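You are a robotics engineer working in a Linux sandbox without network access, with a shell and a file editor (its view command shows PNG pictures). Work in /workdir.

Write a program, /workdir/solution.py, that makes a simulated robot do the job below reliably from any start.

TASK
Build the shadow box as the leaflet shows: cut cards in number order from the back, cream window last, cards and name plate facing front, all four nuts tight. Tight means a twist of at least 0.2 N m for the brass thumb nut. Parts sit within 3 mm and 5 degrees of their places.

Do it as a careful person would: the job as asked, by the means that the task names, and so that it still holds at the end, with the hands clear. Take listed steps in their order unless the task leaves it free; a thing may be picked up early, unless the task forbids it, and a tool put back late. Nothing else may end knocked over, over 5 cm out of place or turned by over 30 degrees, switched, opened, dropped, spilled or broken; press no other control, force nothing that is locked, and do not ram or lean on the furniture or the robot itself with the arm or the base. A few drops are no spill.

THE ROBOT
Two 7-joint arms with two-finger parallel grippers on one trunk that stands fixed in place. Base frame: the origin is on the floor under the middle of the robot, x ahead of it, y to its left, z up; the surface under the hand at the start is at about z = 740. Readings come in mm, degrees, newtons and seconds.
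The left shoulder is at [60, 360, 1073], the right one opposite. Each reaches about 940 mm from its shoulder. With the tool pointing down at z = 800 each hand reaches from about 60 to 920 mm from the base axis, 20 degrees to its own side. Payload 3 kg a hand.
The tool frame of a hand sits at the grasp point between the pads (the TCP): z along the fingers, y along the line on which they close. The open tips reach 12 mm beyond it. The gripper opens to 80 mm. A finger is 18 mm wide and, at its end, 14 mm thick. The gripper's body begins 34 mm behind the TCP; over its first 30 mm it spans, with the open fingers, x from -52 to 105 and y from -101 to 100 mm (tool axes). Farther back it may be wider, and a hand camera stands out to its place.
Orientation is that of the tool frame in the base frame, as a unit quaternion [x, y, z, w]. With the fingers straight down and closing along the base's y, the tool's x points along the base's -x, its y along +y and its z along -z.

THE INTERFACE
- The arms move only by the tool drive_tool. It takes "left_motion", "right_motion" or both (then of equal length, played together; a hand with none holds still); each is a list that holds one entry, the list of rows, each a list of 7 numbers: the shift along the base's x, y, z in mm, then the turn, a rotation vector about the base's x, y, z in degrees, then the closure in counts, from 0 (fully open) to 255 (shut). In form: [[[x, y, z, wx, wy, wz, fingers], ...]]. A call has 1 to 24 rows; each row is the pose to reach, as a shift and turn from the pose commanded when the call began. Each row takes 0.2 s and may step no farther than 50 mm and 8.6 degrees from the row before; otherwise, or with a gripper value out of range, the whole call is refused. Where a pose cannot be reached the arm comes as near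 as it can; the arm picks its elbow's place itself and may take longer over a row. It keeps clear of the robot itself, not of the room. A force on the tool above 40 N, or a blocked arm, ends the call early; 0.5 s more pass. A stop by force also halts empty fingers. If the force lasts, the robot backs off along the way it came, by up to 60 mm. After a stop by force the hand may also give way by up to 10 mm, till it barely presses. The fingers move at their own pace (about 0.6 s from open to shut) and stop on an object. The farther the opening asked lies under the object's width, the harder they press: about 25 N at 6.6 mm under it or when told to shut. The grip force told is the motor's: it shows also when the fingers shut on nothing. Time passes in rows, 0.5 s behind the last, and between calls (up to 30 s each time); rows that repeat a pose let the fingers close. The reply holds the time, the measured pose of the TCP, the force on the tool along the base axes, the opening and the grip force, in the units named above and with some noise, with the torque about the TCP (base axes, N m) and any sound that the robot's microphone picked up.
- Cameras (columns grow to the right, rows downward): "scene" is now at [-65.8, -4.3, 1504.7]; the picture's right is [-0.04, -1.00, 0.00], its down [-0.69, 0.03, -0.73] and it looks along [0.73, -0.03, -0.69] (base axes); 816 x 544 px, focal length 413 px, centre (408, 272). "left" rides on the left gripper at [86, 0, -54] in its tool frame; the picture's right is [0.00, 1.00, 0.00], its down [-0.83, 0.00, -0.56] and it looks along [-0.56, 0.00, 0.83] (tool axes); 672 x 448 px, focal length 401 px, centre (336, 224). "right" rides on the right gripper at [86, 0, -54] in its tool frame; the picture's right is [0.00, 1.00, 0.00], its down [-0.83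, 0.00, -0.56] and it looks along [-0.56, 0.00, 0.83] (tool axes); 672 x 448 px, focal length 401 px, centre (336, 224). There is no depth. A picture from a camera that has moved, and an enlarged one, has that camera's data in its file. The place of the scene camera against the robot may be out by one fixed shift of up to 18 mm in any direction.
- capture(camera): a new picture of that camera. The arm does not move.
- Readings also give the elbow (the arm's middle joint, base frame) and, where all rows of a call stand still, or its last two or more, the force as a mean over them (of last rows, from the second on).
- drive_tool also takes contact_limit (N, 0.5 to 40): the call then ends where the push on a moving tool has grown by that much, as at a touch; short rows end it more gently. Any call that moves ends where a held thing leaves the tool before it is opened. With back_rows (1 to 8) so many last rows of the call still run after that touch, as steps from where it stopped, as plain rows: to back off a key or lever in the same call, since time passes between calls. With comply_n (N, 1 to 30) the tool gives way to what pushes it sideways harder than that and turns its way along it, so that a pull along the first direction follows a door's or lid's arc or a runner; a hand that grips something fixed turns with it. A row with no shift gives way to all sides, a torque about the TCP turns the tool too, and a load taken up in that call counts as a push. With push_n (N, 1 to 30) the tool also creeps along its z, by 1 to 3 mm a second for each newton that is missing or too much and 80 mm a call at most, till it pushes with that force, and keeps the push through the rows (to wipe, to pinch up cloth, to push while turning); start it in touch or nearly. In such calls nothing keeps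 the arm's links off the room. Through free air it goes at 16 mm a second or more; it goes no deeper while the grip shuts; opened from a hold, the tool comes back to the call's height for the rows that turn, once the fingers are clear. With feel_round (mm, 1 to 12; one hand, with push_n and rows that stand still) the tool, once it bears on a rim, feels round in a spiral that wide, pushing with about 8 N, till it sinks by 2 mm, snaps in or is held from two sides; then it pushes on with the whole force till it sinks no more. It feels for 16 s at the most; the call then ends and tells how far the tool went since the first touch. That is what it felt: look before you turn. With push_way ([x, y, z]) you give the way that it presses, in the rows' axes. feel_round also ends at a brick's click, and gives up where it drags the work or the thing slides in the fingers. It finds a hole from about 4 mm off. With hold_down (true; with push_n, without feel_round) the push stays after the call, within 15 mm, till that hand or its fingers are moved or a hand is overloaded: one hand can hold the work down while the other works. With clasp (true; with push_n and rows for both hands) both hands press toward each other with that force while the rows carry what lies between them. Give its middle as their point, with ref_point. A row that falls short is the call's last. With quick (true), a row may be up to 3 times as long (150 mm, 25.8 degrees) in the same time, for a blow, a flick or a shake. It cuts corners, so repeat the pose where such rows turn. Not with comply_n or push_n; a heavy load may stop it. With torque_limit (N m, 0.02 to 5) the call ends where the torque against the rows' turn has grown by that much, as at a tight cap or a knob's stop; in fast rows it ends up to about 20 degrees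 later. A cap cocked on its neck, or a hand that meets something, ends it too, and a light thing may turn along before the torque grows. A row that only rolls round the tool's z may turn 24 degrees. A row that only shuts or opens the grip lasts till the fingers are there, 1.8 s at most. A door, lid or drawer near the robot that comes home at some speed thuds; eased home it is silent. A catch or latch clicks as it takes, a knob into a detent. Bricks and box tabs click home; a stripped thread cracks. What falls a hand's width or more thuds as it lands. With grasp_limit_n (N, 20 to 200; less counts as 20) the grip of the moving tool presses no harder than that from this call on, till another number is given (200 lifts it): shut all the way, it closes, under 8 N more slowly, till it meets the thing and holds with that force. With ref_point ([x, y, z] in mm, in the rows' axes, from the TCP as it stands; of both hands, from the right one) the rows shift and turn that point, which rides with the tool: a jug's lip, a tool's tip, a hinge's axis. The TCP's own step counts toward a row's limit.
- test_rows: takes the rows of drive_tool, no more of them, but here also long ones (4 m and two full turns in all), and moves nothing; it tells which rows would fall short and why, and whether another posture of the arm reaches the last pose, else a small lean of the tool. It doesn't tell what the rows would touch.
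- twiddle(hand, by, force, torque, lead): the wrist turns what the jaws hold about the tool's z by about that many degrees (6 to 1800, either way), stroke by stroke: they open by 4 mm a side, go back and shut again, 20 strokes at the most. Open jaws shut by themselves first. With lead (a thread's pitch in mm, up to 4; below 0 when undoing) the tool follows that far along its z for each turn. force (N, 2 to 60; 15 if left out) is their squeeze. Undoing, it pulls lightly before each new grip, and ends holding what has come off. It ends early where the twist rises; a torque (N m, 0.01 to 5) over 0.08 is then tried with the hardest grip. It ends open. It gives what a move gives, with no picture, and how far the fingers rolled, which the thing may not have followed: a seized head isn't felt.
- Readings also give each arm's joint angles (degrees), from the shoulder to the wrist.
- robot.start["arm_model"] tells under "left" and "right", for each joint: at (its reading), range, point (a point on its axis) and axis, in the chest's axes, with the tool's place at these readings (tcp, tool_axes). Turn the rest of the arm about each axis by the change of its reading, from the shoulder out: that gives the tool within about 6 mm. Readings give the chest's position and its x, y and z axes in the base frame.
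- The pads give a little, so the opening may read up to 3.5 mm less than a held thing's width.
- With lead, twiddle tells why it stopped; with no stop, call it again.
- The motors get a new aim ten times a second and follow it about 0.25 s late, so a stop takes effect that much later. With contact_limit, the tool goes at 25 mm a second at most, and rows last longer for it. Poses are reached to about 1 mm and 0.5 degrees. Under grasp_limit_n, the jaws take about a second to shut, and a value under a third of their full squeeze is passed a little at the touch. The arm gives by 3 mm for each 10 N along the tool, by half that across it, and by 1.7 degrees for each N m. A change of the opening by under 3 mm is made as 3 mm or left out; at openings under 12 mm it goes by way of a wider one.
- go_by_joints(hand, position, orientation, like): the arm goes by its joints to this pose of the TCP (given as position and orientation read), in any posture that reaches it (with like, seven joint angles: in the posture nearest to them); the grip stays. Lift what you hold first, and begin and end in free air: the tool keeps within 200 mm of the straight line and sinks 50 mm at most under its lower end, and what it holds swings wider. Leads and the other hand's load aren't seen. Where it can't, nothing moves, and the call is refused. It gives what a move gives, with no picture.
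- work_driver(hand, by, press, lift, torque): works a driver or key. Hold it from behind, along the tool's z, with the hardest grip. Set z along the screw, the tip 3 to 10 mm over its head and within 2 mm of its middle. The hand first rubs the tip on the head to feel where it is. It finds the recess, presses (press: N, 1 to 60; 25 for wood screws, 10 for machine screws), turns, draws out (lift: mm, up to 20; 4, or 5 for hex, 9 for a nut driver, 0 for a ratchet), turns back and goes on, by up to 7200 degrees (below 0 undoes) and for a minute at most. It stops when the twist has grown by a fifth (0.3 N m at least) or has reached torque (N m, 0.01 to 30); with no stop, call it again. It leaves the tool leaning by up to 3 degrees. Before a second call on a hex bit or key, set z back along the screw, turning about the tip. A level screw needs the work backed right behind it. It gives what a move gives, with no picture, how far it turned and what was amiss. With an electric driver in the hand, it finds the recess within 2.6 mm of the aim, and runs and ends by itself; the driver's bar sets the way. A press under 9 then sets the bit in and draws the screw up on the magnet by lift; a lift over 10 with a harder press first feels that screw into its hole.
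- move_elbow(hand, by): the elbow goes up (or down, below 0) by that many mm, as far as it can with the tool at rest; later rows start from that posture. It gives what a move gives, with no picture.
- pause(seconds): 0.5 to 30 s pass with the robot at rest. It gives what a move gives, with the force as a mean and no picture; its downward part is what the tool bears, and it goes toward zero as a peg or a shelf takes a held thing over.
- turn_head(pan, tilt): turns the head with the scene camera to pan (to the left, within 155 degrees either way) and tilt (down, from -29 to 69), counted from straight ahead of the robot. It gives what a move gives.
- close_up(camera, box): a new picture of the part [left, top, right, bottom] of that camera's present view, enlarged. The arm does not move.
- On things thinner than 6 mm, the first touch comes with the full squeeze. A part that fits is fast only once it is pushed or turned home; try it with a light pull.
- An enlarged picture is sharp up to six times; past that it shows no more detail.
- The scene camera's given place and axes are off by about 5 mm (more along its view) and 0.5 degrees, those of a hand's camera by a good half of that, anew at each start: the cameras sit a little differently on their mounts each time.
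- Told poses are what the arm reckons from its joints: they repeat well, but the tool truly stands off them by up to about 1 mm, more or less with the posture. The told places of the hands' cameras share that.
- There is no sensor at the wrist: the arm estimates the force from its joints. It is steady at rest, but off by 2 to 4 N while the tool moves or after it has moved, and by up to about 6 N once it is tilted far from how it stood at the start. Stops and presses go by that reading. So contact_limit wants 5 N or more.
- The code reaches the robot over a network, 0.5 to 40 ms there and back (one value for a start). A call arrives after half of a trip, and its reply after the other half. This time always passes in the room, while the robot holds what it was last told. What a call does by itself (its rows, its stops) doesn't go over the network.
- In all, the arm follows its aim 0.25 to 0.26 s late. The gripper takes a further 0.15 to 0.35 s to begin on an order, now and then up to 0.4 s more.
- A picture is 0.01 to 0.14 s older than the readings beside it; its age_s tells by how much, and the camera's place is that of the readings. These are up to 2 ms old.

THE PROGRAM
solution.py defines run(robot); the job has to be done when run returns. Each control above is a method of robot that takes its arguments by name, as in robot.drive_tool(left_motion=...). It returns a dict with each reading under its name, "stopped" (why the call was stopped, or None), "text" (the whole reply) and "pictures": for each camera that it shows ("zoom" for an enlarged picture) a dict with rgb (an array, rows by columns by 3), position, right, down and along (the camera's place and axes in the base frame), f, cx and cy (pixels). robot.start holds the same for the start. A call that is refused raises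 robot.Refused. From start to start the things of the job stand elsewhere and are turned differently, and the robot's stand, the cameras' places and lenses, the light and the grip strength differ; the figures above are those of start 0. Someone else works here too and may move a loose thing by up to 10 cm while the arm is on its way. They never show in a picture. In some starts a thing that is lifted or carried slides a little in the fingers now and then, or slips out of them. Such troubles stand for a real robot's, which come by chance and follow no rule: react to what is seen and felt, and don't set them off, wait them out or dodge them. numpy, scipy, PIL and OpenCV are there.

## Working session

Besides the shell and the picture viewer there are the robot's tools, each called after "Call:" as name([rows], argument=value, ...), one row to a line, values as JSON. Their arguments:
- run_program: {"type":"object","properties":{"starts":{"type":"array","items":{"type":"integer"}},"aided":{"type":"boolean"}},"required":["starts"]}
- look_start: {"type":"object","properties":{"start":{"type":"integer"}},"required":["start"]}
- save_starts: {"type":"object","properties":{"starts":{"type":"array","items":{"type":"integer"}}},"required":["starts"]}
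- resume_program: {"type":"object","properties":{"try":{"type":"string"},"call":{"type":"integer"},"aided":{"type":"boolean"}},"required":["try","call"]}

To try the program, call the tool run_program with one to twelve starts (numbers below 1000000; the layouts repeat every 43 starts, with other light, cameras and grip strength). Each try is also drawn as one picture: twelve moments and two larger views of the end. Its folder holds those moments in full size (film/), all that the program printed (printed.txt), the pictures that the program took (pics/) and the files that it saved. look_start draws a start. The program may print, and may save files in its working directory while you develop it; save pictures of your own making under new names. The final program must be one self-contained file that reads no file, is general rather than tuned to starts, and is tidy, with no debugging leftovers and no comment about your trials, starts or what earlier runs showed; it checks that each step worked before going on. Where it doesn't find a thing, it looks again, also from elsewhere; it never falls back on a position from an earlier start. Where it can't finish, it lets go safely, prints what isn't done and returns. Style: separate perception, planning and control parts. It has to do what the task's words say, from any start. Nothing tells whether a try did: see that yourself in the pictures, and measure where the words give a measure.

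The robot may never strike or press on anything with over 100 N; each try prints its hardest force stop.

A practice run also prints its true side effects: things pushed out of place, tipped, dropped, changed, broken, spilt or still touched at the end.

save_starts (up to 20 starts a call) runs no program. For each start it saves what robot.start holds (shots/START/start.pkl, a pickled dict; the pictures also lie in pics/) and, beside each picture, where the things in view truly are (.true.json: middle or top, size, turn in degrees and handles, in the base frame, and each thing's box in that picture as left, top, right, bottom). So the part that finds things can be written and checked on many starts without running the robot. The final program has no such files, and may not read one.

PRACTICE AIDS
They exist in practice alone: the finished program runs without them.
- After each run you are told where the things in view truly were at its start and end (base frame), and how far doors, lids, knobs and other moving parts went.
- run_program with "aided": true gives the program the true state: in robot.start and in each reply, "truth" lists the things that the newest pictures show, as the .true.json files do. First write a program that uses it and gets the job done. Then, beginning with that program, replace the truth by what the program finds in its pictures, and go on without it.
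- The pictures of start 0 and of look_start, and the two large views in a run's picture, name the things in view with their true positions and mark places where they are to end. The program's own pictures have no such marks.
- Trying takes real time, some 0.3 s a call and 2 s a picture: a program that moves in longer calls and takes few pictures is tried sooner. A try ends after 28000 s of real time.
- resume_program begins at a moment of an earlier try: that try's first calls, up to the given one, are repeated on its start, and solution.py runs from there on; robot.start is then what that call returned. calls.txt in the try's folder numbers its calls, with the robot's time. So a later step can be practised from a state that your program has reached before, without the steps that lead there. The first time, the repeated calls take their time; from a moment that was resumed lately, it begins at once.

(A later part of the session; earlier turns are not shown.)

```bash
cd /workdir && cat src/30_fitting.py src/40_finding.py
```

```text
# ======================================================================================
# Perception, part 1: fitting the edges of known shapes to pictures
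# ======================================================================================

ORIENTATIONS = 12
EDGE_THRESHOLD = 2.5


class View:
    """A picture, the told pose of its camera and the corrections to that pose."""

    def __init__(self, picture, mount, sway, blocks):
        self.image = picture["rgb"].astype(np.float32)
        self.focal = float(picture["f"])
        self.centre = np.array([picture["cx"], picture["cy"]], float) - 0.5
        axes = np.column_stack([picture["right"], picture["down"], picture["along"]])
        self.told = np.eye(4)
        self.told[:3, :3] = Rotation.from_matrix(axes).as_matrix()
        self.told[:3, 3] = picture["position"]
        self.mount = mount
        self.sway = Body(None, np.eye(4), sway)
        self.blocks = blocks

    @property
    def pose(self):
        return self.told @ self.sway.pose @ self.mount.pose

    def pixels(self, local):
        return self.focal * local[..., :2] / np.maximum(local[..., 2:], 1.0) + self.centre

    def project(self, points):
        return self.pixels(apply(inv(self.pose), points))

    def contains(self, pixels, margin=0.0):
        size = np.array(self.image.shape[1::-1]) - 1.0
        return np.all((pixels >= margin) & (pixels <= size - margin), axis=-1)

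    def sample(self, pixels):
        """Colours at a 2-d array of pixel positions."""
        pixels = np.ascontiguousarray(pixels, np.float32)
        return cv2.remap(self.image, pixels, None, cv2.INTER_LINEAR,
                         borderMode=cv2.BORDER_REPLICATE)

    def unhidden(self, points, bodies):
        """Which points no block of the robot or of the bodies hides."""
        eye = self.pose[:3, 3]
        clear = np.ones(len(points), bool)
        for frame, bounds in self.blocks + [b for body in bodies for b in body.blocks()]:
            back = inv(frame)
            start = apply(back, eye)
            way = apply(back, points) - start
            way[np.abs(way) < 1e-9] = 1e-9
            low, high = (bounds[0] + 0.2 - start) / way, (bounds[1] - 0.2 - start) / way
            enter = np.minimum(low, high).max(axis=1)
            leave = np.maximum(low, high).min(axis=1)
            clear &= ~((enter < leave) & (enter < 1.0) & (enter > 0.0))
        return clear

    def edge_maps(self):
        """For each orientation, how much every pixel looks like an edge (0 to 1)."""
        smooth = cv2.GaussianBlur(self.image, (0, 0), 0.7)
        dx = cv2.Sobel(smooth, cv2.CV_32F, 1, 0) / 8
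        dy = cv2.Sobel(smooth, cv2.CV_32F, 0, 1) / 8
        xx, xy, yy = (dx * dx).sum(2), (dx * dy).sum(2), (dy * dy).sum(2)
        maps = []
        for angle in np.arange(ORIENTATIONS) * math.pi / ORIENTATIONS:
            cos, sin = math.cos(angle), math.sin(angle)
            across = np.maximum(cos * cos * xx + 2 * cos * sin * xy + sin * sin * yy, 0)
            along = np.maximum(xx + yy - across, 0)
            strength = np.maximum(np.sqrt(across) - 2 * np.sqrt(along) - 1, 0)
            maps.append(strength / (strength + 5))
        return maps


class Outline:
    """The visible edge samples of one body in one view, and the picture's edges near them."""

    def __init__(self, view, body, scene):
        self.view, self.body = view, body
        shape, relative = body.shape, inv(view.pose) @ body.pose
        sideways = unit(np.cross(shape.tangents, shape.points - inv(relative)[:3, 3]))
        points = shape.points + shape.bulges[:, None] * sideways
        local = apply(relative, points)
        keep = (local[:, 2] > 20) & view.contains(view.pixels(local), 4)
        others = [body] + [other for other in scene if other is not body]
        keep[keep] = view.unhidden(apply(body.pose, points[keep]), others)
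        self.points = points[keep]
        self.normals = unit((sideways[keep] @ relative[:3, :3].T)[:, :2])
        self.pixels = view.pixels(local[keep])
        self.scale = view.focal / np.median(local[keep, 2]) if keep.any() else 1.0
        self.targets = self.pixels
        self.found = np.zeros(len(self.points), bool)

    def search(self, reach):
        """Looks across each sample for the nearest clear edge within `reach` mm."""
        if not len(self.points):
            return self
        self.reach = float(np.clip(reach * self.scale, 2.0, 40.0))
        half = math.ceil(self.reach) + 2
        offsets = np.arange(-half, half + 0.01, 0.5)
        tangents = self.normals[:, ::-1] * (1, -1)
        line = self.pixels[:, None] + offsets[None, :, None] * self.normals[:, None]
        profile = np.mean([self.view.sample(line + step * tangents[:, None])
                           for step in (-2, -1, 0, 1, 2)], axis=0)
        slope = norm(gaussian_filter1d(profile, 1.4, axis=1, order=1), axis=2) * 2
        left, mid, right = slope[:, :-2], slope[:, 1:-1], slope[:, 2:]
        peak = (mid > left) & (mid >= right) & (mid > EDGE_THRESHOLD)
        peak &= np.abs(offsets[1:-1]) <= self.reach
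        nearness = np.exp(-0.5 * (offsets[1:-1] / (0.6 * self.reach)) ** 2)
        best = np.argmax(peak * np.sqrt(np.minimum(mid, 20)) * nearness, axis=1)
        pick = np.arange(len(best)), best
        bend = np.minimum(left[pick] - 2 * mid[pick] + right[pick], -1e-6)
        place = offsets[1:-1][best] + np.clip(0.25 * (left[pick] - right[pick]) / bend, -0.5, 0.5)
        self.targets = self.pixels + place[:, None] * self.normals
        self.found = peak[pick]
        return self

    def linearise(self):
        """Pixel misfits, and their change with twists of the body and of the camera."""
        relative = inv(self.view.pose) @ self.body.pose
        local = apply(relative, self.points)
        misfit = ((self.view.pixels(local) - self.targets) * self.normals).sum(1)
        depth = local[:, 2:]
        lean = (self.normals * local[:, :2]).sum(1, keepdims=True) / depth
        slope = np.c_[self.normals, -lean] * self.view.focal / depth
        own = slope @ relative[:3, :3]
        by_body = np.c_[own, np.radians(np.cross(self.points, own))]
        by_camera = -np.c_[slope, np.radians(np.cross(local, slope))]
        return misfit, by_body, by_camera

    def matched(self, tolerance=0.5):
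        """Which samples have an edge of the picture within `tolerance` mm."""
        if not len(self.points):
            return self.found
        return self.found & (np.abs(self.linearise()[0]) < max(0.9, tolerance * self.scale))


def solve_step(outlines, unknowns):
    """One robust Gauss-Newton step on the poses of the unknowns."""
    slot = {id(unknown): 6 * i for i, unknown in enumerate(unknowns)}
    stiffness = np.concatenate([1 / np.maximum(u.slack, 1e-3) ** 2 for u in unknowns])
    strain = np.concatenate([untwist(inv(u.expected) @ u.pose) for u in unknowns])
    normal, pull = np.diag(stiffness), -stiffness * strain
    for outline in outlines:
        if not outline.found.any():
            continue
        misfit, by_body, by_camera = outline.linearise()
        cutoff = max(1.2, 0.8 * outline.reach)
        weight = outline.found * np.maximum(1 - (misfit / cutoff) ** 2, 0) ** 2
        weight /= (0.3 + 0.25 * cutoff) ** 2
        rows = np.zeros((len(misfit), len(pull)))
        for unknown, part in ((outline.body, by_body), (outline.view.mount, by_camera),
                              (outline.view.sway, by_camera)):
            if id(unknown) in slot:
                rows[:, slot[id(unknown)]:slot[id(unknown)] + 6] = part
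        normal += rows.T @ (rows * weight[:, None])
        pull -= rows.T @ (weight * misfit)
    for unknown, step in zip(unknowns, np.linalg.solve(normal, pull).reshape(-1, 6)):
        unknown.pose = unknown.pose @ twist(*step)


def fit(views, bodies, scene=(), also=(), reaches=(2.5, 1.5, 0.9, 0.6, 0.5)):
    """Refines the bodies' poses (and the unknowns in `also`) until their edges fit the views.

    Gives for each body the share of its visible samples that lie on edges of the pictures.
    """
    scene = list(bodies) + [body for body in scene if body not in bodies]
    unknowns = list(bodies) + list(also)
    for reach in reaches:
        outlines = [Outline(view, body, scene).search(reach) for view in views for body in bodies]
        for _ in range(3):
            solve_step(outlines, unknowns)
    return [matched_share([o for o in outlines if o.body is body]) for body in bodies]


def matched_share(outlines, tolerance=0.5):
    matched = np.concatenate([outline.matched(tolerance) for outline in outlines])
    return matched.sum() / max(len(matched), 20)


def support(views, body, scene=(), tolerance=0.5):
    """The share of a body's visible samples on edges of the pictures, as it stands."""
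    outlines = [Outline(view, body, scene).search(2 * tolerance) for view in views]
    return matched_share(outlines, tolerance)


def snap(views, body, spans, step, scene=()):
    """Moves a body to the best pose on a grid of twists, `step` mm apart at its rim."""
    radius = norm(body.shape.points, axis=1).max()
    steps = [step] * 3 + [math.degrees(step / radius)] * 3
    ranges = [np.arange(-math.ceil(span / size), math.ceil(span / size) + 1) * size
              for span, size in zip(spans, steps)]
    grid = np.array(list(itertools.product(*ranges)))
    turns = Rotation.from_rotvec(grid[:, 3:], degrees=True).as_matrix()
    score = -0.02 * norm(grid / np.maximum(spans, 1e-6), axis=1) ** 2
    for view in views:
        outline = Outline(view, body, scene)
        if len(outline.points) < 10:
            continue
        chosen = np.linspace(0, len(outline.points) - 1, min(250, len(outline.points))).astype(int)
        angles = np.arctan2(outline.normals[chosen, 1], outline.normals[chosen, 0])
        bins = np.round(angles / np.pi * ORIENTATIONS).astype(int) % ORIENTATIONS
        width = 2 * int(0.4 * step * outline.scale) + 1
        maps = np.array([cv2.blur(cv2.dilate(m, np.ones((width, width))), (width, width))
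                         for m in view.edge_maps])
        relative = inv(view.pose) @ body.pose
        for first in range(0, len(grid), 4000):
            part = slice(first, first + 4000)
            moved = outline.points[chosen] @ turns[part].transpose(0, 2, 1) + grid[part, None, :3]
            pixels = np.round(view.pixels(apply(relative, moved))).astype(int)
            columns = np.clip(pixels[..., 0], 0, maps.shape[2] - 1)
            rows = np.clip(pixels[..., 1], 0, maps.shape[1] - 1)
            score[part] += maps[bins, rows, columns].sum(1) / 250
    body.pose = body.pose @ twist(*grid[np.argmax(score)])


# ======================================================================================
# Perception, part 2: finding the kit on the cutting mat
# ======================================================================================

MAT, DARK_WOOD, LIGHT_WOOD = (70, 102, 88), (102, 71, 52), (160, 117, 73)
MAP_CELL = 4.0
MAP_XS, MAP_YS = np.arange(200, 1150, MAP_CELL), np.arange(-900, 700, MAP_CELL)

# How a fixture looks from above: colour, weight, and the patch's extent in x and y.
FOOTPRINTS = {
    "tray": [(LIGHT_WOOD, 2.0, (-192, -80), (-110, 105)), (MAT, 1.0, (-222, -202), (-150, 105)),
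             (LIGHT_WOOD, 0.5, (-80, 80), (-105, 105)), (LIGHT_WOOD, -0.5, (-180, 0), (115, 130)),
             (MAT, 0.5, (-190, -140), (-175, -155))],
    "base": [(DARK_WOOD, 2.0, (-96, 80), (-103, 103)), (DARK_WOOD, -2.4, (-116, 100), (-123, 123)),
             (DARK_WOOD, 1.8, (-100, 84), (-107, 107))],
    "rack": [(LIGHT_WOOD, 1.0, (-150, -118), (-135, 92)), (MAT, 1.0, (-178, -158), (-135, 92)),
             (MAT, -1.5, (-118, 130), (-135, 92)), (MAT, 0.5, (-150, -70), (100, 125)),
             (MAT, 0.3, (-150, -110), (-160, -142)), (LIGHT_WOOD, 0.3, (-118, -70), (-135, -85))],
}


def likeness(colours, reference):
    """How alike colours are (0 to 1); brightness counts less than hue."""
    ratio = np.log((np.asarray(colours, float) + 8) / (np.asarray(reference, float) + 8))
    brightness = ratio.mean(axis=-1)
    hue = norm(ratio - brightness[..., None], axis=-1)
    return np.exp(-0.5 * ((brightness / 0.3) ** 2 + (hue / 0.16) ** 2))


class TableMap:
    """The table as seen from above, with colours balanced on the green mat."""

    def __init__(self, view):
        xs, ys = np.meshgrid(MAP_XS, MAP_YS, indexing="ij")
        pixels = view.project(np.dstack([xs, ys, np.full(xs.shape, TABLE_Z + 20)]))
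        colours = view.sample(pixels)
        self.free = view.contains(pixels)
        green = self.free & (colours[..., 1] > 1.15 * colours[..., 0])
        self.balance = MAT / np.median(colours[green], axis=0) if green.any() else np.ones(3)
        self.colours = colours * self.balance

    @staticmethod
    def cells(pose, xs, ys, origin):
        corners = apply(pose, [(x, y, 0) for x, y in zip(np.repeat(xs, 2), ys + ys[::-1])])
        return np.round((corners[:, 1::-1] - origin) / MAP_CELL).astype(np.int32)

    def find(self, name, yaws):
        """The pose at which a fixture's footprint fits best; its area is then struck out."""
        patches, half = FOOTPRINTS[name], 70
        layers = {colour: (likeness(self.colours, colour) * self.free).astype(np.float32)
                  for colour, *_ in patches}
        best, pose = -np.inf, None
        for yaw in yaws:
            score = 0.0
            for colour, weight, xs, ys in patches:
                kernel = np.zeros((2 * half + 1,) * 2, np.float32)
                cv2.fillConvexPoly(kernel, self.cells(twist(yaw=yaw), xs, ys, -half * MAP_CELL), 1)
                score += weight * cv2.filter2D(layers[colour], -1, kernel / kernel.sum(),
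                                               borderType=cv2.BORDER_CONSTANT)
            row, column = np.unravel_index(np.argmax(score), score.shape)
            if score[row, column] > best:
                best, pose = score[row, column], twist(MAP_XS[row], MAP_YS[column], TABLE_Z, yaw=yaw)
        taken = np.zeros(self.free.shape, np.uint8)
        cv2.fillConvexPoly(taken, self.cells(pose, *patches[0][2:], (MAP_YS[0], MAP_XS[0])), 1)
        self.free &= taken == 0
        return pose


def identify_cards(views, rack, balance):
    """For each card, the number of the rack's slot that holds it, told by tab and colour."""
    view = views[0]
    tabs = {tab for _, tab, _ in CARDS}
    evidence = np.zeros((len(CARDS), len(RACK_SLOTS)))
    for slot, seat in enumerate(RACK_SLOTS):
        crests = {tab: Body(crest_shape(tab), rack.pose @ seat @ twist(pitch=1),
                            (0.3, 0.5, 0.2, 0.1, 1.5, 0.2)) for tab in tabs}
        shares = {tab: fit(views, [crest], reaches=(2.5, 1.2, 0.6))[0]
                  for tab, crest in crests.items()}
        bar = np.array([[(-0.75, y, CARD_SHOULDER - 3) for y in range(-70, 71, 4)]])
        pixels = view.project(apply(crests[max(shares, key=shares.get)].pose, bar))
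        colour = np.median(view.sample(pixels)[0], axis=0) * balance
        for card, (_, tab, paint) in enumerate(CARDS):
            evidence[card, slot] = 3 * shares[tab] + likeness(colour, paint) ** 0.25
    return linear_sum_assignment(evidence, maximize=True)[1]
```

```bash
cd /workdir && cat src/50_bench.py src/60_planning.py
```

```text
# ======================================================================================
# Perception, part 3: the cameras, and what is known about the bench
# ======================================================================================

# How far a thing may be from where it is expected: x, y, z, roll, pitch, yaw.
ON_TABLE = (3.0, 3.0, 0.1, 0.02, 0.02, 2.0)
ANYWHERE = (30.0, 30.0, 0.05, 0.02, 0.02, 3.0)
SEATED = (0.6, 0.6, 0.4, 0.25, 0.25, 0.4)
LEANING = (0.4, 0.8, 0.4, 0.2, 1.5, 0.3)
ON_PEG = (1.2, 1.2, 0.5, 0.2, 0.2, 0.01)

SEEN = 0.5


def on_table(pose):
    return twist(pose[0, 3], pose[1, 3], TABLE_Z, yaw=heading(pose))


class Thing(Body):
    """A body whose pose is its `seat` in a holder: the table, a fixture or a hand."""

    def __init__(self, name, shape, holder, seat, play):
        super().__init__(shape, holder.pose @ seat, play)
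        self.name = name
        self.holder, self.seat, self.play = holder, seat, play

    def put(self, holder, seat, play):
        self.holder, self.seat, self.play = holder, seat, play
        self.predict()

    def predict(self):
        self.expect(self.holder.pose @ self.seat, self.play)

    def keep(self):
        self.seat = inv(self.holder.pose) @ self.pose


class Cameras:
    """Takes pictures, and holds each camera's correction to its told pose."""

    def __init__(self, arms):
        self.arms = arms
        self.mounts = {hand.name: Body(None, np.eye(4), (4, 4, 4, 0.4, 0.4, 0.4))
                       for hand in arms.hands}
        self.mounts["scene"] = Body(None, np.eye(4), (15, 15, 15, 0.6, 0.6, 0.6))
        self.wide = None

    def _view(self, picture, camera):
        return View(picture, self.mounts[camera], (0.4, 0.4, 0.4, 0.04, 0.04, 0.04),
                    [block for hand in self.arms.hands for block in hand.blocks()])

    def overview(self, pan, tilt):
        self.arms.call("turn_head", pan=pan, tilt=tilt)
        self.arms.call("pause", seconds=0.5)
        self.wide = self.capture("scene")
        return self.wide

    def capture(self, camera):
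        return self._view(self.arms.call("capture", camera=camera)["pictures"][camera], camera)

    def zoom(self, points, margin=4.0):
        """The head camera's picture of just these points."""
        size = np.array(self.wide.image.shape[1::-1], float)
        pixels = self.wide.project(points)
        low, high = pixels.min(axis=0) - margin, pixels.max(axis=0) + margin
        extent = size * np.clip(((high - low) / size).max(), 1 / 6, 1)
        corner = np.clip((low + high - extent) / 2, 0, size - extent)
        box = [int(round(value)) for value in (*corner, *(corner + extent))]
        reply = self.arms.call("close_up", camera="scene", box=box)
        return self._view(reply["pictures"]["zoom"], "scene")


class Bench:
    """The three fixtures and the parts, each with its holder."""

    def __init__(self):
        self.base = Thing("base", base_shape(), TABLE, np.eye(4), ON_TABLE)
        self.rack = Thing("rack", rack_shape(), TABLE, np.eye(4), ON_TABLE)
        self.tray = Thing("tray", tray_shape(), TABLE, np.eye(4), ON_TABLE)
        self.fixtures = [self.base, self.rack, self.tray]
        self.sides = [Thing("left side", side_shape(), self.rack, RACK_SIDE, SEATED),
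                      Thing("right side", side_shape(), self.tray, TRAY_SIDE, SEATED)]
        self.cards = [Thing(name, card_shape(tab), self.rack, slot @ twist(pitch=1), LEANING)
                      for (name, tab, _), slot in zip(CARDS, RACK_SLOTS)]
        self.name_plate = Thing("name plate", name_shape(), self.tray, TRAY_NAME, LEANING)
        self.top_plate = Thing("top plate", plate_shape(), self.tray, TRAY_PLATE, SEATED)
        self.nuts = [Thing(f"nut {i + 1}", nut_shape(), self.tray, seat, ON_PEG)
                     for i, seat in enumerate(TRAY_NUTS)]
        self.parts = self.sides + self.cards + [self.name_plate, self.top_plate] + self.nuts
        self.things = self.fixtures + self.parts

    def predict(self):
        for thing in self.things:
            thing.predict()

    def place(self, fixture, pose):
        fixture.seat = inv(TABLE.pose) @ pose
        self.predict()

    def load(self, fixture):
        return [part for part in self.parts if part.holder is fixture]

    def assembly(self, fixture):
        """A fixture with its load as one body, and all the other things."""
        shape = Shape().include(fixture.shape, np.eye(4))
        load = self.load(fixture)
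        for part in load:
            shape.include(part.shape, part.seat)
        others = [thing for thing in self.things if thing is not fixture and thing not in load]
        return Body(shape, fixture.pose, ON_TABLE), others

    def outline(self, *things):
        return np.vstack([apply(thing.pose, thing.shape.points) for thing in things])

    def track(self, fixture, views, reach=0.0, turn=0.0):
        """Looks for a fixture within `reach` mm and `turn` degrees; gives how well it fits."""
        self.predict()
        body, others = self.assembly(fixture)
        for step in (6.0, 2.0):
            if reach > 2 * step:
                snap(views, body, (reach, reach, 0, 0, 0, turn), step, others)
                reach, turn = 1.5 * step, 0.5 * step
        body.expect(body.pose, ON_TABLE)
        share, = fit(views, [body], others, [view.sway for view in views], (3, 2, 1.2, 0.7, 0.5))
        if share >= SEEN:
            self.place(fixture, on_table(body.pose))
        return share

    def measure(self, things, views):
        """Refines the things' poses together; gives how well each one fits."""
        self.predict()
        shares = fit(views, things, self.things, [view.sway for view in views])
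        for thing, share in zip(things, shares):
            if thing.holder is TABLE:
                thing.pose = on_table(thing.pose)
            if share >= SEEN:
                thing.keep()
        self.predict()
        return shares

    def discover(self, cameras, wide):
        """Finds the fixtures and sorts out the cards, in the head camera's own frame."""
        table = TableMap(wide)
        self.place(self.tray, table.find("tray", range(-40, 41, 4)))
        self.place(self.base, table.find("base", range(-90, 90, 4)))
        self.place(self.rack, table.find("rack", range(-40, 41, 4)))
        views = [cameras.zoom(self.outline(fixture, *self.load(fixture)), 10)
                 for fixture in self.fixtures]
        rough = (4, 4, 15, 0.5, 0.5, 2)
        for fixture, view in zip(self.fixtures, views):
            starts = [fixture.pose]
            if fixture is self.base:
                starts.append(fixture.pose @ twist(-16, yaw=180))
            found = []
            for start in starts:
                self.place(fixture, start)
                body, others = self.assembly(fixture)
                snap([view], body, (21, 21, 18, 0, 0, 6), 3.0, others)
                share, = fit([view], [body.expect(body.pose, rough)], others, (), (4, 2.5, 1.5, 0.8))
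                found.append((share, body.pose))
            self.place(fixture, max(found, key=lambda entry: entry[0])[1])
        slots = identify_cards(views[1:], self.rack, table.balance)
        for card, slot in zip(self.cards, slots):
            card.put(self.rack, RACK_SLOTS[slot] @ twist(pitch=1), LEANING)
        return views

    def calibrate(self, head_views, hand_views):
        """Fits the cameras' mounts and the fixtures together; gives the worst view's fit."""
        bodies = [self.assembly(fixture)[0] for fixture in self.fixtures]
        for body in bodies:
            body.expected, body.slack = on_table(body.pose), np.array(ANYWHERE)
        fit(head_views, bodies, (), [head_views[0].mount])
        layout = Shape()
        for body in bodies:
            layout.include(body.shape, inv(bodies[0].pose) @ body.pose)
        for view in hand_views:
            seen = Body(layout, bodies[0].pose)
            snap([view], seen, (39, 39, 6, 0, 0, 0), 3.0)
            fit([view], [seen.expect(seen.pose, (3, 3, 3, 0.6, 0.6, 0.6))], reaches=(3, 2, 1.2, 0.8))
            view.sway.pose = inv(view.told) @ bodies[0].pose @ inv(seen.pose) @ view.pose
        views = head_views + hand_views
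        mounts = list({id(view.mount): view.mount for view in views}.values())
        fit(views, bodies, (), mounts + [view.sway for view in hand_views], (2, 1.5, 1, 0.7, 0.5))
        for fixture, body in zip(self.fixtures, bodies):
            self.place(fixture, on_table(body.pose))
        return min(matched_share([Outline(view, body, bodies).search(1.0) for body in bodies])
                   for view in views)


# ======================================================================================
# Planning: grasps, reach and the way of the base
# ======================================================================================

DOWN = twist(pitch=180)
WRIST_BACK, WRIST_OFFSET, ARM_LENGTH = 207.0, 88.0, 710.0
CLEAR_Z = TABLE_Z + ROD_TOP + 22.0
HAND_CLEAR_Z = CLEAR_Z + 25.0
LOOK_HEIGHT = 45.0


def tool(x=0.0, y=0.0, z=0.0, yaw=0.0, lean=0.0):
    """Fingers down; at yaw 0 the camera faces the robot, and `lean` tips the wrist that way."""
    return twist(x, y, z, yaw=yaw) @ twist(pitch=-lean) @ DOWN


def stretch(hand, pose):
    """The distance from shoulder to wrist that a pose needs."""
    way = apply(pose, (0, 0, -WRIST_BACK)) - hand.shoulder
    along = way @ pose[:3, 2]
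    return math.hypot(along, norm(way - along * pose[:3, 2]) - WRIST_OFFSET)


def reachable(hand, *poses):
    return all(stretch(hand, pose) <= ARM_LENGTH for pose in poses)


@dataclass
class Step:
    """How one part gets from where it is kept to its seat on the base."""

    part: Thing
    seat: np.ndarray
    grasps: list        # (hand, the hand's pose on the part), the best first
    opening: float      # of the fingers round the part
    width: float        # of the part between the pads
    entry: float        # height over the seat at which the part engages
    leads: list         # the points of the part that engage
    play: tuple         # how far the part may be off in the fingers
    retreat: tuple = (-40.0, 0.0)
    standoff: float = 0.0

    def gate(self, pose):
        """Where the part passes on its way out of storage: above everything, nearer the robot."""
        return raised(upright(pose) @ twist(*self.retreat), CLEAR_Z)

    def pick_poses(self, pose, grasp):
        level = upright(pose)
        return [level @ grasp, shifted(level, z=LOOK_HEIGHT) @ grasp, self.gate(pose) @ grasp]

    def place_poses(self, base, grasp):
        seat = base @ self.seat
        return [seat @ grasp, raised(shifted(seat, z=self.entry + 10), CLEAR_Z) @ grasp]

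    def choose_grasp(self, base):
        for hand, grasp in self.grasps:
            if reachable(hand, *self.pick_poses(self.part.pose, grasp),
                         *self.place_poses(base, grasp)):
                return hand, grasp
        return None


def plan_steps(bench, left, right):
    """The leaflet's steps, in its order."""
    steps = []
    for side, seat, hands in zip(bench.sides, BOX_SIDES, ((left, right), (right, left))):
        grasps = [(hand, tool(0, SIDE_MIDDLE, SIDE_HEIGHT - 8, heading(seat), lean))
                  for lean in (0, 6) for hand in hands]
        steps.append(Step(side, seat, grasps, 44, 24, ROD_TOP - BASE_TOP, [(62, 0, 0), (-62, 0, 0)],
                          (3, 0.5, 3, 0.4, 2, 0.4), (-50 * seat[0, 0], 0)))
    for card, seat, (_, tab, _) in zip(bench.cards, BOX_CARDS, CARDS):
        grasps = [(left, tool(0, tab or 0, CARD_SHOULDER + 14, -90))]
        steps.append(Step(card, seat, grasps, 12, 1.5, SIDE_HEIGHT,
                          [(0, CARD_EDGE, 0), (0, -CARD_EDGE, 0)], (1, 3, 3, 2, 0.5, 0.5), (0, 40)))
    grasps = [(right, tool(-6, 0, NAME_HEIGHT + 1, 0, 22))]
    steps.append(Step(bench.name_plate, BOX_NAME, grasps, 80, 70, BASE_TOP - BOX_NAME[2, 3],
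                      [(0, 35, 0), (0, -35, 0)], (2, 0.5, 2, 0.5, 4, 2), standoff=30))
    grasps = [(right, tool(0, 0, KNOB_TOP - 4, 0, lean)) for lean in (0, 6, 12, 18)]
    steps.append(Step(bench.top_plate, BOX_PLATE, grasps, 40, 22, ROD_TOP - BOX_PLATE[2, 3],
                      [(x, y, 0) for x, y in RODS], (1.5, 0.5, 1.5, 0.4, 1.5, 1)))
    for nut, seat in zip(bench.nuts, BOX_NUTS):
        grasps = [(right, tool(0, 0, NUT_HEIGHT + 3.5, 90))]
        steps.append(Step(nut, seat, grasps, 38, 25, ROD_TOP - seat[2, 3], [(0, 0, 0)],
                          (0.5, 2, 1.5, 2, 0.3, 0.01)))
    return steps


def towing_distance(rack, steps):
    """How far the rack has to come forward for every card in it to be within reach."""
    for distance in range(0, 150, 5):
        shift = rack.pose @ twist(-distance) @ inv(rack.pose)
        if all(reachable(hand, *step.pick_poses(shift @ step.part.pose, grasp))
               for step in steps if step.part.holder is rack and step.part.name in CARD_NAMES
               for hand, grasp in step.grasps):
            break
    return distance


def gap_mouth(bench):
    """The middle between the front corners of the rack and of the tray, which face each other."""
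    corners = np.array([apply(bench.rack.pose, (-133, -137, 0)),
                        apply(bench.tray.pose, (-180, 109, 0))])
    return corners[:, 0].min(), corners[:, 1].mean()


def work_place(bench, steps):
    """Where the base is built up: facing the robot, in the gap, as far out as the hands reach."""
    front, middle = gap_mouth(bench)
    x = min(front - 20 - towing_distance(bench.rack, steps), 560)
    while x > 440 and not all(
            any(reachable(hand, *step.place_poses(twist(x + 8, middle, TABLE_Z), grasp))
                for hand, grasp in step.grasps) for step in steps):
        x -= 10
    return twist(x, middle, TABLE_Z)


def base_route(bench, goal):
    """Poses that take the base out of the gap, turn it where there is room, and end at `goal`."""
    pose, stops = bench.base.pose, []
    yaw = heading(pose)
    if abs(yaw) > 25:
        front, middle = gap_mouth(bench)
        turning_place = twist(min(front - 100, goal[0, 3]), middle, TABLE_Z)
        if gap(upright(pose), turning_place)[0] > 25:
            yaw = 90 * round(yaw / 90)
            stops.append(turning_place @ twist(yaw=yaw))
        stops += [turning_place @ twist(yaw=yaw * share) for share in (0.5, 0)]
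    route = []
    for stop in stops + [goal]:
        distance, angle = gap(pose, stop)
        route += between(pose, stop, count=max(1, math.ceil(distance / 14), math.ceil(angle / 4)))
        pose = stop
    return route


def rod_grasps(left, right, route):
    """The two hands' poses on the base that carry it farthest, and how many poses that is."""
    best = {}, 0
    for rods in itertools.permutations(np.array(RODS), 2):
        yaw = math.degrees(math.atan2(*(rods[0] - rods[1])[::-1]))
        grasps = {left: tool(*rods[0], ROD_TOP - 10, yaw - 180, 15),
                  right: tool(*rods[1], ROD_TOP - 10, yaw, 15)}
        count = len(list(itertools.takewhile(
            lambda pose: (pose @ grasps[left] - pose @ grasps[right])[1, 3] > 110
            and all(reachable(hand, pose @ grasp) for hand, grasp in grasps.items()), route)))
        if count > best[1]:
            best = grasps, count
    return best
```

```bash
cd /workdir && cat src/70_control.py src/80_job.py harness.py build.py d1.py d2.py
```

```text
# ======================================================================================
# Control: moving the arms and the fingers
# ======================================================================================

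ROW_LIMIT = 24
FAST, SLOW = 42.0, 15.0
FULL_OPENING = 80.0


class Setback(Exception):
    """Something went wrong that a new attempt may mend."""


class Hand(Body):
    """An arm's newest readings, and the pose (`aim`) and closure it was last told."""

    def __init__(self, name, start):
        super().__init__(Shape(), np.eye(4))
        self.name = name
        self.outward = 1.0 if name == "left" else -1.0
        self.shoulder = start["chest position"] + np.dot(start["arm_model"][name]["point"][0],
                                                         start["chest axes"])
        self.closure = 0
        self.read(start)
        self.aim = self.pose

    def read(self, reply):
        if f"{self.name}_position" not in reply:
            return
        self.pose = twist(*reply[f"{self.name}_position"])
        self.pose[:3, :3] = Rotation.from_quat(reply[f"{self.name}_orientation"]).as_matrix()
        self.opening = reply[f"{self.name}_gripper_width"]
        self.force = np.array(reply[f"{self.name}_ft_force"])
        self.elbow = np.array(reply[f"{self.name}_elbow"])

    def blocks(self):
        """Boxes round the fingers, palm, camera, wrist and forearm."""
        half = self.opening / 2
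        shape = Shape().solid((-28, 28), (-104, 104), (-105, -34))
        shape.solid((-50, 50), (-50, 50), (-280, -100)).solid((25, 110), (-20, 20), (-100, -30))
        shape.solid((-10, 10), (half, half + 18), (-40, 12))
        shape.solid((-10, 10), (-half - 18, -half), (-40, 12))
        way = apply(self.pose, (0, 0, -207)) - self.elbow
        forearm = twist(*self.elbow)
        forearm[:3, :3] = Rotation.align_vectors([way], [(1, 0, 0)])[0].as_matrix()
        shape.include(Shape().solid((0, norm(way)), (-75, 75), (-75, 75)), inv(self.pose) @ forearm)
        return [(self.pose @ frame, bounds) for frame, bounds in shape.blocks]


class Arms:
    def __init__(self, robot):
        self.robot = robot
        self.hands = self.left, self.right = [Hand(name, robot.start) for name in ("left", "right")]

    def call(self, control, **arguments):
        try:
            reply = getattr(self.robot, control)(**arguments)
        except self.robot.Refused as refusal:
            raise Setback(f"{control} was refused: {refusal}") from refusal
        for hand in self.hands:
            hand.read(reply)
        return reply

    def follow(self, paths, **options):
        """Drives hands along equally long lists of poses; gives why it stopped, or None."""
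        for first in range(0, max(map(len, paths.values())), ROW_LIMIT):
            motions = {}
            for hand, path in paths.items():
                rows = [[*map(float, pose[:3, 3] - hand.aim[:3, 3]),
                         *map(float, untwist(pose @ inv(hand.aim))[3:]), hand.closure]
                        for pose in path[first:first + ROW_LIMIT]]
                motions[f"{hand.name}_motion"] = [rows]
            stopped = self.call("drive_tool", **motions, **options)["stopped"]
            for hand, path in paths.items():
                hand.aim = path[:first + ROW_LIMIT][-1]
                distance, angle = gap(hand.aim, hand.pose)
                if distance > 5 or angle > 2.5:
                    stopped = stopped or f"the {hand.name} hand fell short"
            if stopped:
                for hand in paths:
                    hand.aim = hand.pose
                return stopped
        return None

    def move(self, hand, *poses, step=FAST):
        """A move through free air, by way of the given poses."""
        path, start = [], hand.aim
        for pose in poses:
            if max(gap(start, pose)) > 0.01:
                path += between(start, pose, step) + [pose]
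            start = pose
        stopped = self.follow({hand: path or [start]})
        if stopped:
            raise Setback(stopped)
        hand.aim = between(hand.aim, hand.pose, count=2)[0]

    def move_both(self, poses, step=FAST, **options):
        count = max(len(between(hand.aim, pose, step)) for hand, pose in poses.items())
        stopped = self.follow({hand: between(hand.aim, pose, count=count) + [pose]
                               for hand, pose in poses.items()}, **options)
        if stopped:
            raise Setback(stopped)

    def travel(self, hand, height, *poses):
        """Up to `height`, across to above the first pose, and on through the poses."""
        self.move(hand, raised(hand.aim, height), raised(poses[0], height), *poses)

    def feel(self, hand, pose, force):
        """A slow move that ends at a touch; tells whether there was one."""
        stopped = self.follow({hand: between(hand.aim, pose, 5.0)}, contact_limit=force)
        return stopped is not None

    def set_opening(self, hand, opening):
        """The fingers go to this opening during the next move."""
        hand.closure = int(round(255 * (1 - opening / FULL_OPENING)))

    def grip(self, openings):
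        """Opens or shuts the fingers, and waits until they are at rest."""
        for hand, opening in openings.items():
            self.set_opening(hand, opening)
        before = None
        for _ in range(4):
            self.follow({hand: [hand.aim] for hand in openings})
            now = np.array([hand.opening for hand in openings])
            if before is not None and np.abs(now - before).max() < 0.5:
                return
            before = now


# ======================================================================================
# The job
# ======================================================================================

HEAD_AIMS = [(-8, 43), (-25, 43), (10, 43)]


class Builder:
    def __init__(self, robot):
        self.arms = Arms(robot)
        self.cameras = Cameras(self.arms)
        self.bench = Bench()
        self.steps = plan_steps(self.bench, *self.arms.hands)
        self.goal = None

    def park(self, *hands):
        for hand in hands:
            home = tool(380, 500 * hand.outward, 1000)
            if gap(hand.aim, home)[0] > 5:
                self.arms.travel(hand, HAND_CLEAR_Z, home)

    def make_way_for(self, hand):
        self.park(*[other for other in self.arms.hands if other is not hand])

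    def survey(self):
        arms, bench = self.arms, self.bench
        self.park(*arms.hands)
        head_views = bench.discover(self.cameras, self.cameras.overview(*HEAD_AIMS[0]))
        hand_views = []
        for hand, spot in ((arms.left, apply(bench.rack.pose, (-60, -90, 0))),
                           (arms.right, apply(bench.tray.pose, (-100, 60, 0)))):
            for yaw in (-70, 0, 80, 160):
                centre = twist(min(spot[0], 660), spot[1], 1000, yaw=-yaw * hand.outward)
                arms.move(hand, centre @ tool(-60))
                hand_views.append(self.cameras.capture(hand.name))
            self.park(hand)
        if bench.calibrate(head_views, hand_views) < SEEN:
            raise Setback("the cameras do not agree on where the kit is")
        if min(bench.measure(bench.parts, head_views + hand_views)) < 0.3:
            raise Setback("a part is missing")

    def find(self, fixture, views=()):
        """Brings a fixture's pose up to date; searches the table if it has been moved."""
        bench = self.bench
        if views and bench.track(fixture, views) >= SEEN:
            return
        points = bench.outline(fixture, *bench.load(fixture))
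        if bench.track(fixture, [self.cameras.zoom(points, 10)], 9, 3) >= SEEN:
            return
        raise Setback(f"the {fixture.name} is not to be seen")

    def bring_base(self):
        arms, bench = self.arms, self.bench
        for _ in range(6):
            self.find(bench.base)
            goal = work_place(bench, self.steps)
            distance, angle = gap(bench.base.pose, goal)
            if distance < 10 and angle < 3:
                return
            route = [bench.base.pose] + base_route(bench, goal)
            grasps, count = rod_grasps(*arms.hands, route)
            if count < 2:
                raise Setback("the base's rods are out of reach")
            self.drag_base(grasps, route[:count])
        raise Setback("the base does not get to the work place")

    def drag_base(self, grasps, route):
        arms, base = self.arms, self.bench.base
        for hand in grasps:
            arms.set_opening(hand, 40)
        arms.move_both({hand: shifted(base.pose @ grasp, z=70) for hand, grasp in grasps.items()})
        self.find(base, [self.cameras.capture(hand.name) for hand in grasps])
        if gap(base.pose, route[0])[0] > 4:
            return
        arms.move_both({hand: base.pose @ grasp for hand, grasp in grasps.items()}, SLOW)
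        arms.grip({hand: 0 for hand in grasps})
        if all(2 < hand.opening < 8 for hand in grasps):
            arms.follow({hand: [pose @ grasp for pose in route] for hand, grasp in grasps.items()})
            self.bench.place(base, route[-1])
        arms.grip({hand: 40 for hand in grasps})
        arms.move_both({hand: shifted(hand.aim, z=100) for hand in grasps})

    def pick(self, step):
        arms, bench, part = self.arms, self.bench, step.part
        choice = step.choose_grasp(bench.base.pose)
        if choice is None:
            raise Setback(f"the {part.name} is out of reach")
        hand, grasp = choice
        self.make_way_for(hand)
        arms.set_opening(hand, step.opening)
        level, look, gate = step.pick_poses(part.pose, grasp)
        arms.travel(hand, HAND_CLEAR_Z, shifted(gate, z=HAND_CLEAR_Z - gate[2, 3]), look)
        views = [self.cameras.capture(hand.name)]
        self.find(part.holder, views)
        if bench.measure([part], views)[0] < SEEN:
            raise Setback(f"the {part.name} is not in its place")
        level, look, gate = step.pick_poses(part.pose, grasp)
        target = level.copy()
        target[:3, 3] = (part.pose @ grasp)[:3, 3]
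        arms.move(hand, shifted(target, z=26), step=SLOW)
        if arms.feel(hand, target, 10):
            raise Setback(f"the fingers met something at the {part.name}")
        arms.grip({hand: 0})
        if not step.width - 4 < hand.opening < step.width + 2:
            raise Setback(f"the fingers missed the {part.name}")
        part.put(hand, inv(grasp), step.play)
        arms.move(hand, shifted(level, z=3), shifted(level, z=24), step=8)
        arms.move(hand, gate)

    def references(self):
        return [self.bench.base] + [side for side in self.bench.sides
                                    if side.holder is self.bench.base]

    def target(self, step):
        """The pose that the part is to end in."""
        bench = self.bench
        pose = bench.base.pose @ step.seat
        if step.part in bench.cards:
            grooves = [apply(inv(pose) @ side.pose, (0, -9, SIDE_HEIGHT)) for side in bench.sides]
            pose = pose @ twist(y=np.mean(grooves, axis=0)[1])
        return pose

    def aim(self, step):
        """Holds the part over its seat, and measures both in the same pictures."""
        arms, bench, part = self.arms, self.bench, step.part
        hand = part.holder
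        hover = shifted(self.target(step), z=step.entry + 10)
        way_in = raised(hover @ twist(-step.standoff), CLEAR_Z)
        arms.travel(hand, 0, way_in @ inv(part.seat), hover @ inv(part.seat))
        bench.predict()
        leads = apply(self.target(step), step.leads)
        points = np.vstack([bench.outline(part), leads + (0, 0, step.entry - 15)])
        views = [self.cameras.zoom(points), self.cameras.capture(hand.name)]
        self.find(bench.base, views)
        if bench.measure([part] + self.references(), views)[0] < SEEN:
            raise Setback(f"the {part.name} is not in the fingers")

    def lower(self, step):
        arms, part = self.arms, step.part
        hand, target = part.holder, self.target(step)
        for height in (6, 3.5, 1.5, 1.5, 1.5):
            wanted = shifted(target, z=step.entry + height)
            part.predict()
            error = apply(wanted, step.leads) - apply(part.pose, step.leads)
            print("lower", height, error.round(2).tolist())
            if height == 6:
                arms.move(hand, wanted @ inv(part.seat), step=SLOW)
            else:
                arms.move(hand, shifted(hand.aim, *error.mean(axis=0)), step=SLOW)

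    def install(self, step):
        arms, bench, part = self.arms, self.bench, step.part
        self.pick(step)
        self.aim(step)
        self.lower(step)
        hand = part.holder
        if arms.feel(hand, shifted(hand.aim, z=-8), 7):
            raise Setback(f"the {part.name} does not go in")
        touched = arms.feel(hand, shifted(self.target(step), z=-1) @ inv(part.seat), 10)
        part.predict()
        print("seated", touched, untwist(inv(self.target(step)) @ part.pose).round(2), hand.force)
        arms.grip({hand: step.opening})
        part.put(bench.base, step.seat, SEATED)
        arms.move(hand, shifted(hand.aim, z=25), step=SLOW)


# ---- development harness ----
import pickle, time, os, sys, json, traceback
np.set_printoptions(suppress=True, linewidth=200, precision=2)
class Proxy:
    def __init__(s, robot, count=0):
        s.r=robot; s.start=robot.start; s.Refused=robot.Refused; s.count=count; s.last=robot.start; s.verbose=False
    def __getattr__(s, name):
        def call(**k):
            r=getattr(s.r,name)(**k); s.count+=1
            if 'left_position' in r: s.last=r
            if r.get('stopped'): log('STOPPED',name,r['stopped'])
            extra=[l for l in r['text'].split('\n') if not any(w in l for w in ('_position','orientation','_ft_','moment','gripper','chest','head pan','mean force','joint','elbow','time:'))]
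            if name not in('capture','close_up') and (extra and (s.verbose or any(w in r['text'].lower() for w in ('sound','thud','reach','click','crack')) or name!='drive_tool')): log(name,extra)
            return r
        return call
P=None; VIEWS=[0]
def log(*a): print(f"[{P.count} t={P.last['time']:.0f}]" if P else '',*a,flush=True)
def draw(view,bodies,scene=(),k=1.0):
    im=cv2.resize(view.image.astype(np.uint8)[:,:,::-1].copy(),None,fx=k,fy=k,interpolation=cv2.INTER_CUBIC)
    for b in bodies:
        o=Outline(view,b,list(bodies)+list(scene)).search(1.0)
        for p,m in zip(o.pixels,o.matched()):
            cv2.circle(im,tuple((((p+.5)*k-.5)*16).astype(int)),14,(0,255,0) if m else (0,0,255),-1,cv2.LINE_AA,4)
    return im
def wrap_all():
    os.makedirs('v',exist_ok=True); os.makedirs('o',exist_ok=True)
    _v=Cameras._view
    def view(self,picture,camera):
        v=_v(self,picture,camera); v.tag=f'{P.count:04d}_{camera}'
        pickle.dump(dict(picture={k:(x if k!='rgb' else cv2.imencode('.png',x)[1]) for k,x in picture.items()},camera=camera,blocks=v.blocks,state=state(B)),open(f'v/{v.tag}.pkl','wb'))
        return v
    Cameras._view=view
    _t=Bench.track
    def track(self,fixture,views,*a):
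        before=fixture.pose; t=time.time(); r=_t(self,fixture,views,*a)
        log('track',fixture.name,a,[v.tag for v in views],round(r,2),untwist(fixture.pose)[[0,1,5]],'moved',untwist(inv(before)@fixture.pose)[[0,1,5]],f'{time.time()-t:.1f}s')
        if r<0.7:
            b,o=self.assembly(fixture)
            for v in views: cv2.imwrite(f'o/{v.tag}_t.jpg',draw(v,[b],o))
        return r
    Bench.track=track
    _m=Bench.measure
    def measure(self,things,views,*a,**k):
        self.predict(); before=[t.pose for t in things]; r=_m(self,things,views,*a,**k)
        log('measure',[v.tag for v in views],'sway',*[untwist(v.sway.pose)[:3] for v in views[:2]])
        for t,b,x in zip(things,before,r): print('      ',t.name,round(x,2),untwist(inv(b)@t.pose))
        for v in views: cv2.imwrite(f'o/{v.tag}_m.jpg',draw(v,things,self.things))
        return r
    Bench.measure=measure
    _c=Bench.calibrate
    def calibrate(self,a,b):
        t=time.time(); r=_c(self,a,b); log('calibrate',r,f'{time.time()-t:.1f}s')
        for c,m in B.cameras.mounts.items(): print('      ',c,untwist(m.pose))
        for f in self.fixtures: print('      ',f.name,untwist(f.pose))
        print('      ',[c.name.split()[0] for c in sorted(self.cards,key=lambda c:c.seat[0,3])])
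        return r
    Bench.calibrate=calibrate
def state(b):
    return dict(things={t.name:(getattr(t.holder,'name','table'),t.seat,t.play) for t in b.bench.things},mounts={c:m.pose for c,m in b.cameras.mounts.items()},
        hands={h.name:(h.aim,h.closure,h.pose,h.opening) for h in b.arms.hands},count=P.count,
        wide=None if b.cameras.wide is None else (b.cameras.wide.told,b.cameras.wide.focal,b.cameras.wide.centre),
        extra={k:v for k,v in vars(b).items() if k not in('arms','cameras','bench','steps') and isinstance(v,(int,float,bool,np.ndarray,type(None)))})
def restore(b,s):
    names={t.name:t for t in b.bench.things}; names.update({h.name:h for h in b.arms.hands}); names['table']=TABLE
    for h in b.arms.hands: h.aim,h.closure,h.pose,h.opening=s['hands'][h.name]
    for t in b.bench.things: h,seat,play=s['things'][t.name]; t.put(names[h],seat,play)
    for c,m in b.cameras.mounts.items(): m.pose=s['mounts'][c]
    if s['wide']:
        w=View(dict(rgb=np.zeros((544,816,3)),f=1,cx=0,cy=0,right=[1,0,0],down=[0,1,0],along=[0,0,1],position=[0,0,0]),b.cameras.mounts['scene'],None,[])
        w.told,w.focal,w.centre=s['wide']; b.cameras.wide=w
    vars(b).update(s['extra'])
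def mark(name):
    pickle.dump(state(B),open(f'mark_{name}.pkl','wb')); log('MARK',name)
def begin(robot,resume=None):
    global P,B
    P=Proxy(robot); B=Builder(P); wrap_all()
    if resume:
        s=pickle.load(open('/workdir/runs/'+resume,'rb')); P.count=s['count']; restore(B,s)
    return B
def truth(*words):
    r=P.capture(camera='scene')
    for t in r.get('truth',[]):
        if any(w in t['name'] for w in words): print('   truth',t['name'],t['centre'],t['yaw'],t['tilt'],t.get('foot_top_z'))
"""python3 build.py [script]: writes solution.py; with a script, a development build."""
import sys
from dev import source
text=source()
if len(sys.argv)>1:
    text+='\n'+open('/workdir/harness.py').read()+'\n'+open(sys.argv[1]).read()
open('/workdir/solution.py','w').write(text)
compile(text,'solution.py','exec')
def run(robot):
    b=begin(robot)
    b.survey(); mark('survey')
    b.bring_base(); mark('base')
    for i,step in enumerate(b.steps[:2]):
        b.install(step); mark(f's{i}')
def run(robot):
    b=begin(robot,'010_start26/mark_s1.pkl'); a=b.arms; h=a.left
    b.park(a.right)
    a.travel(h,950,tool(540,-190,1000,-90))
    p0=h.aim
    def sweep(d,n):
        for i in range(n):
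            a.follow({h:[shifted(h.aim,*d)]})
            print((h.aim-p0)[:3,3],(h.pose-p0)[:3,3],untwist(h.pose@inv(p0))[3:],P.last['left_joint angles'],h.force)
    sweep((.2,0,0),14); sweep((-.2,0,0),14); sweep((0,.2,0),14); sweep((0,-.2,0),14); sweep((0,0,-.5),20)
    print('same pose from different sides')
    for d in [(5,0,0),(-5,0,0),(0,5,0),(0,-5,0),(0,0,5),(0,0,-5),(0,0,20),(0,0,0),(0,0,0)]:
        a.follow({h:[shifted(p0,*d)]*2+[p0]*2})
        print(d,(h.pose-p0)[:3,3],untwist(h.pose@inv(p0))[3:],P.last['left_joint angles'],h.force)
```

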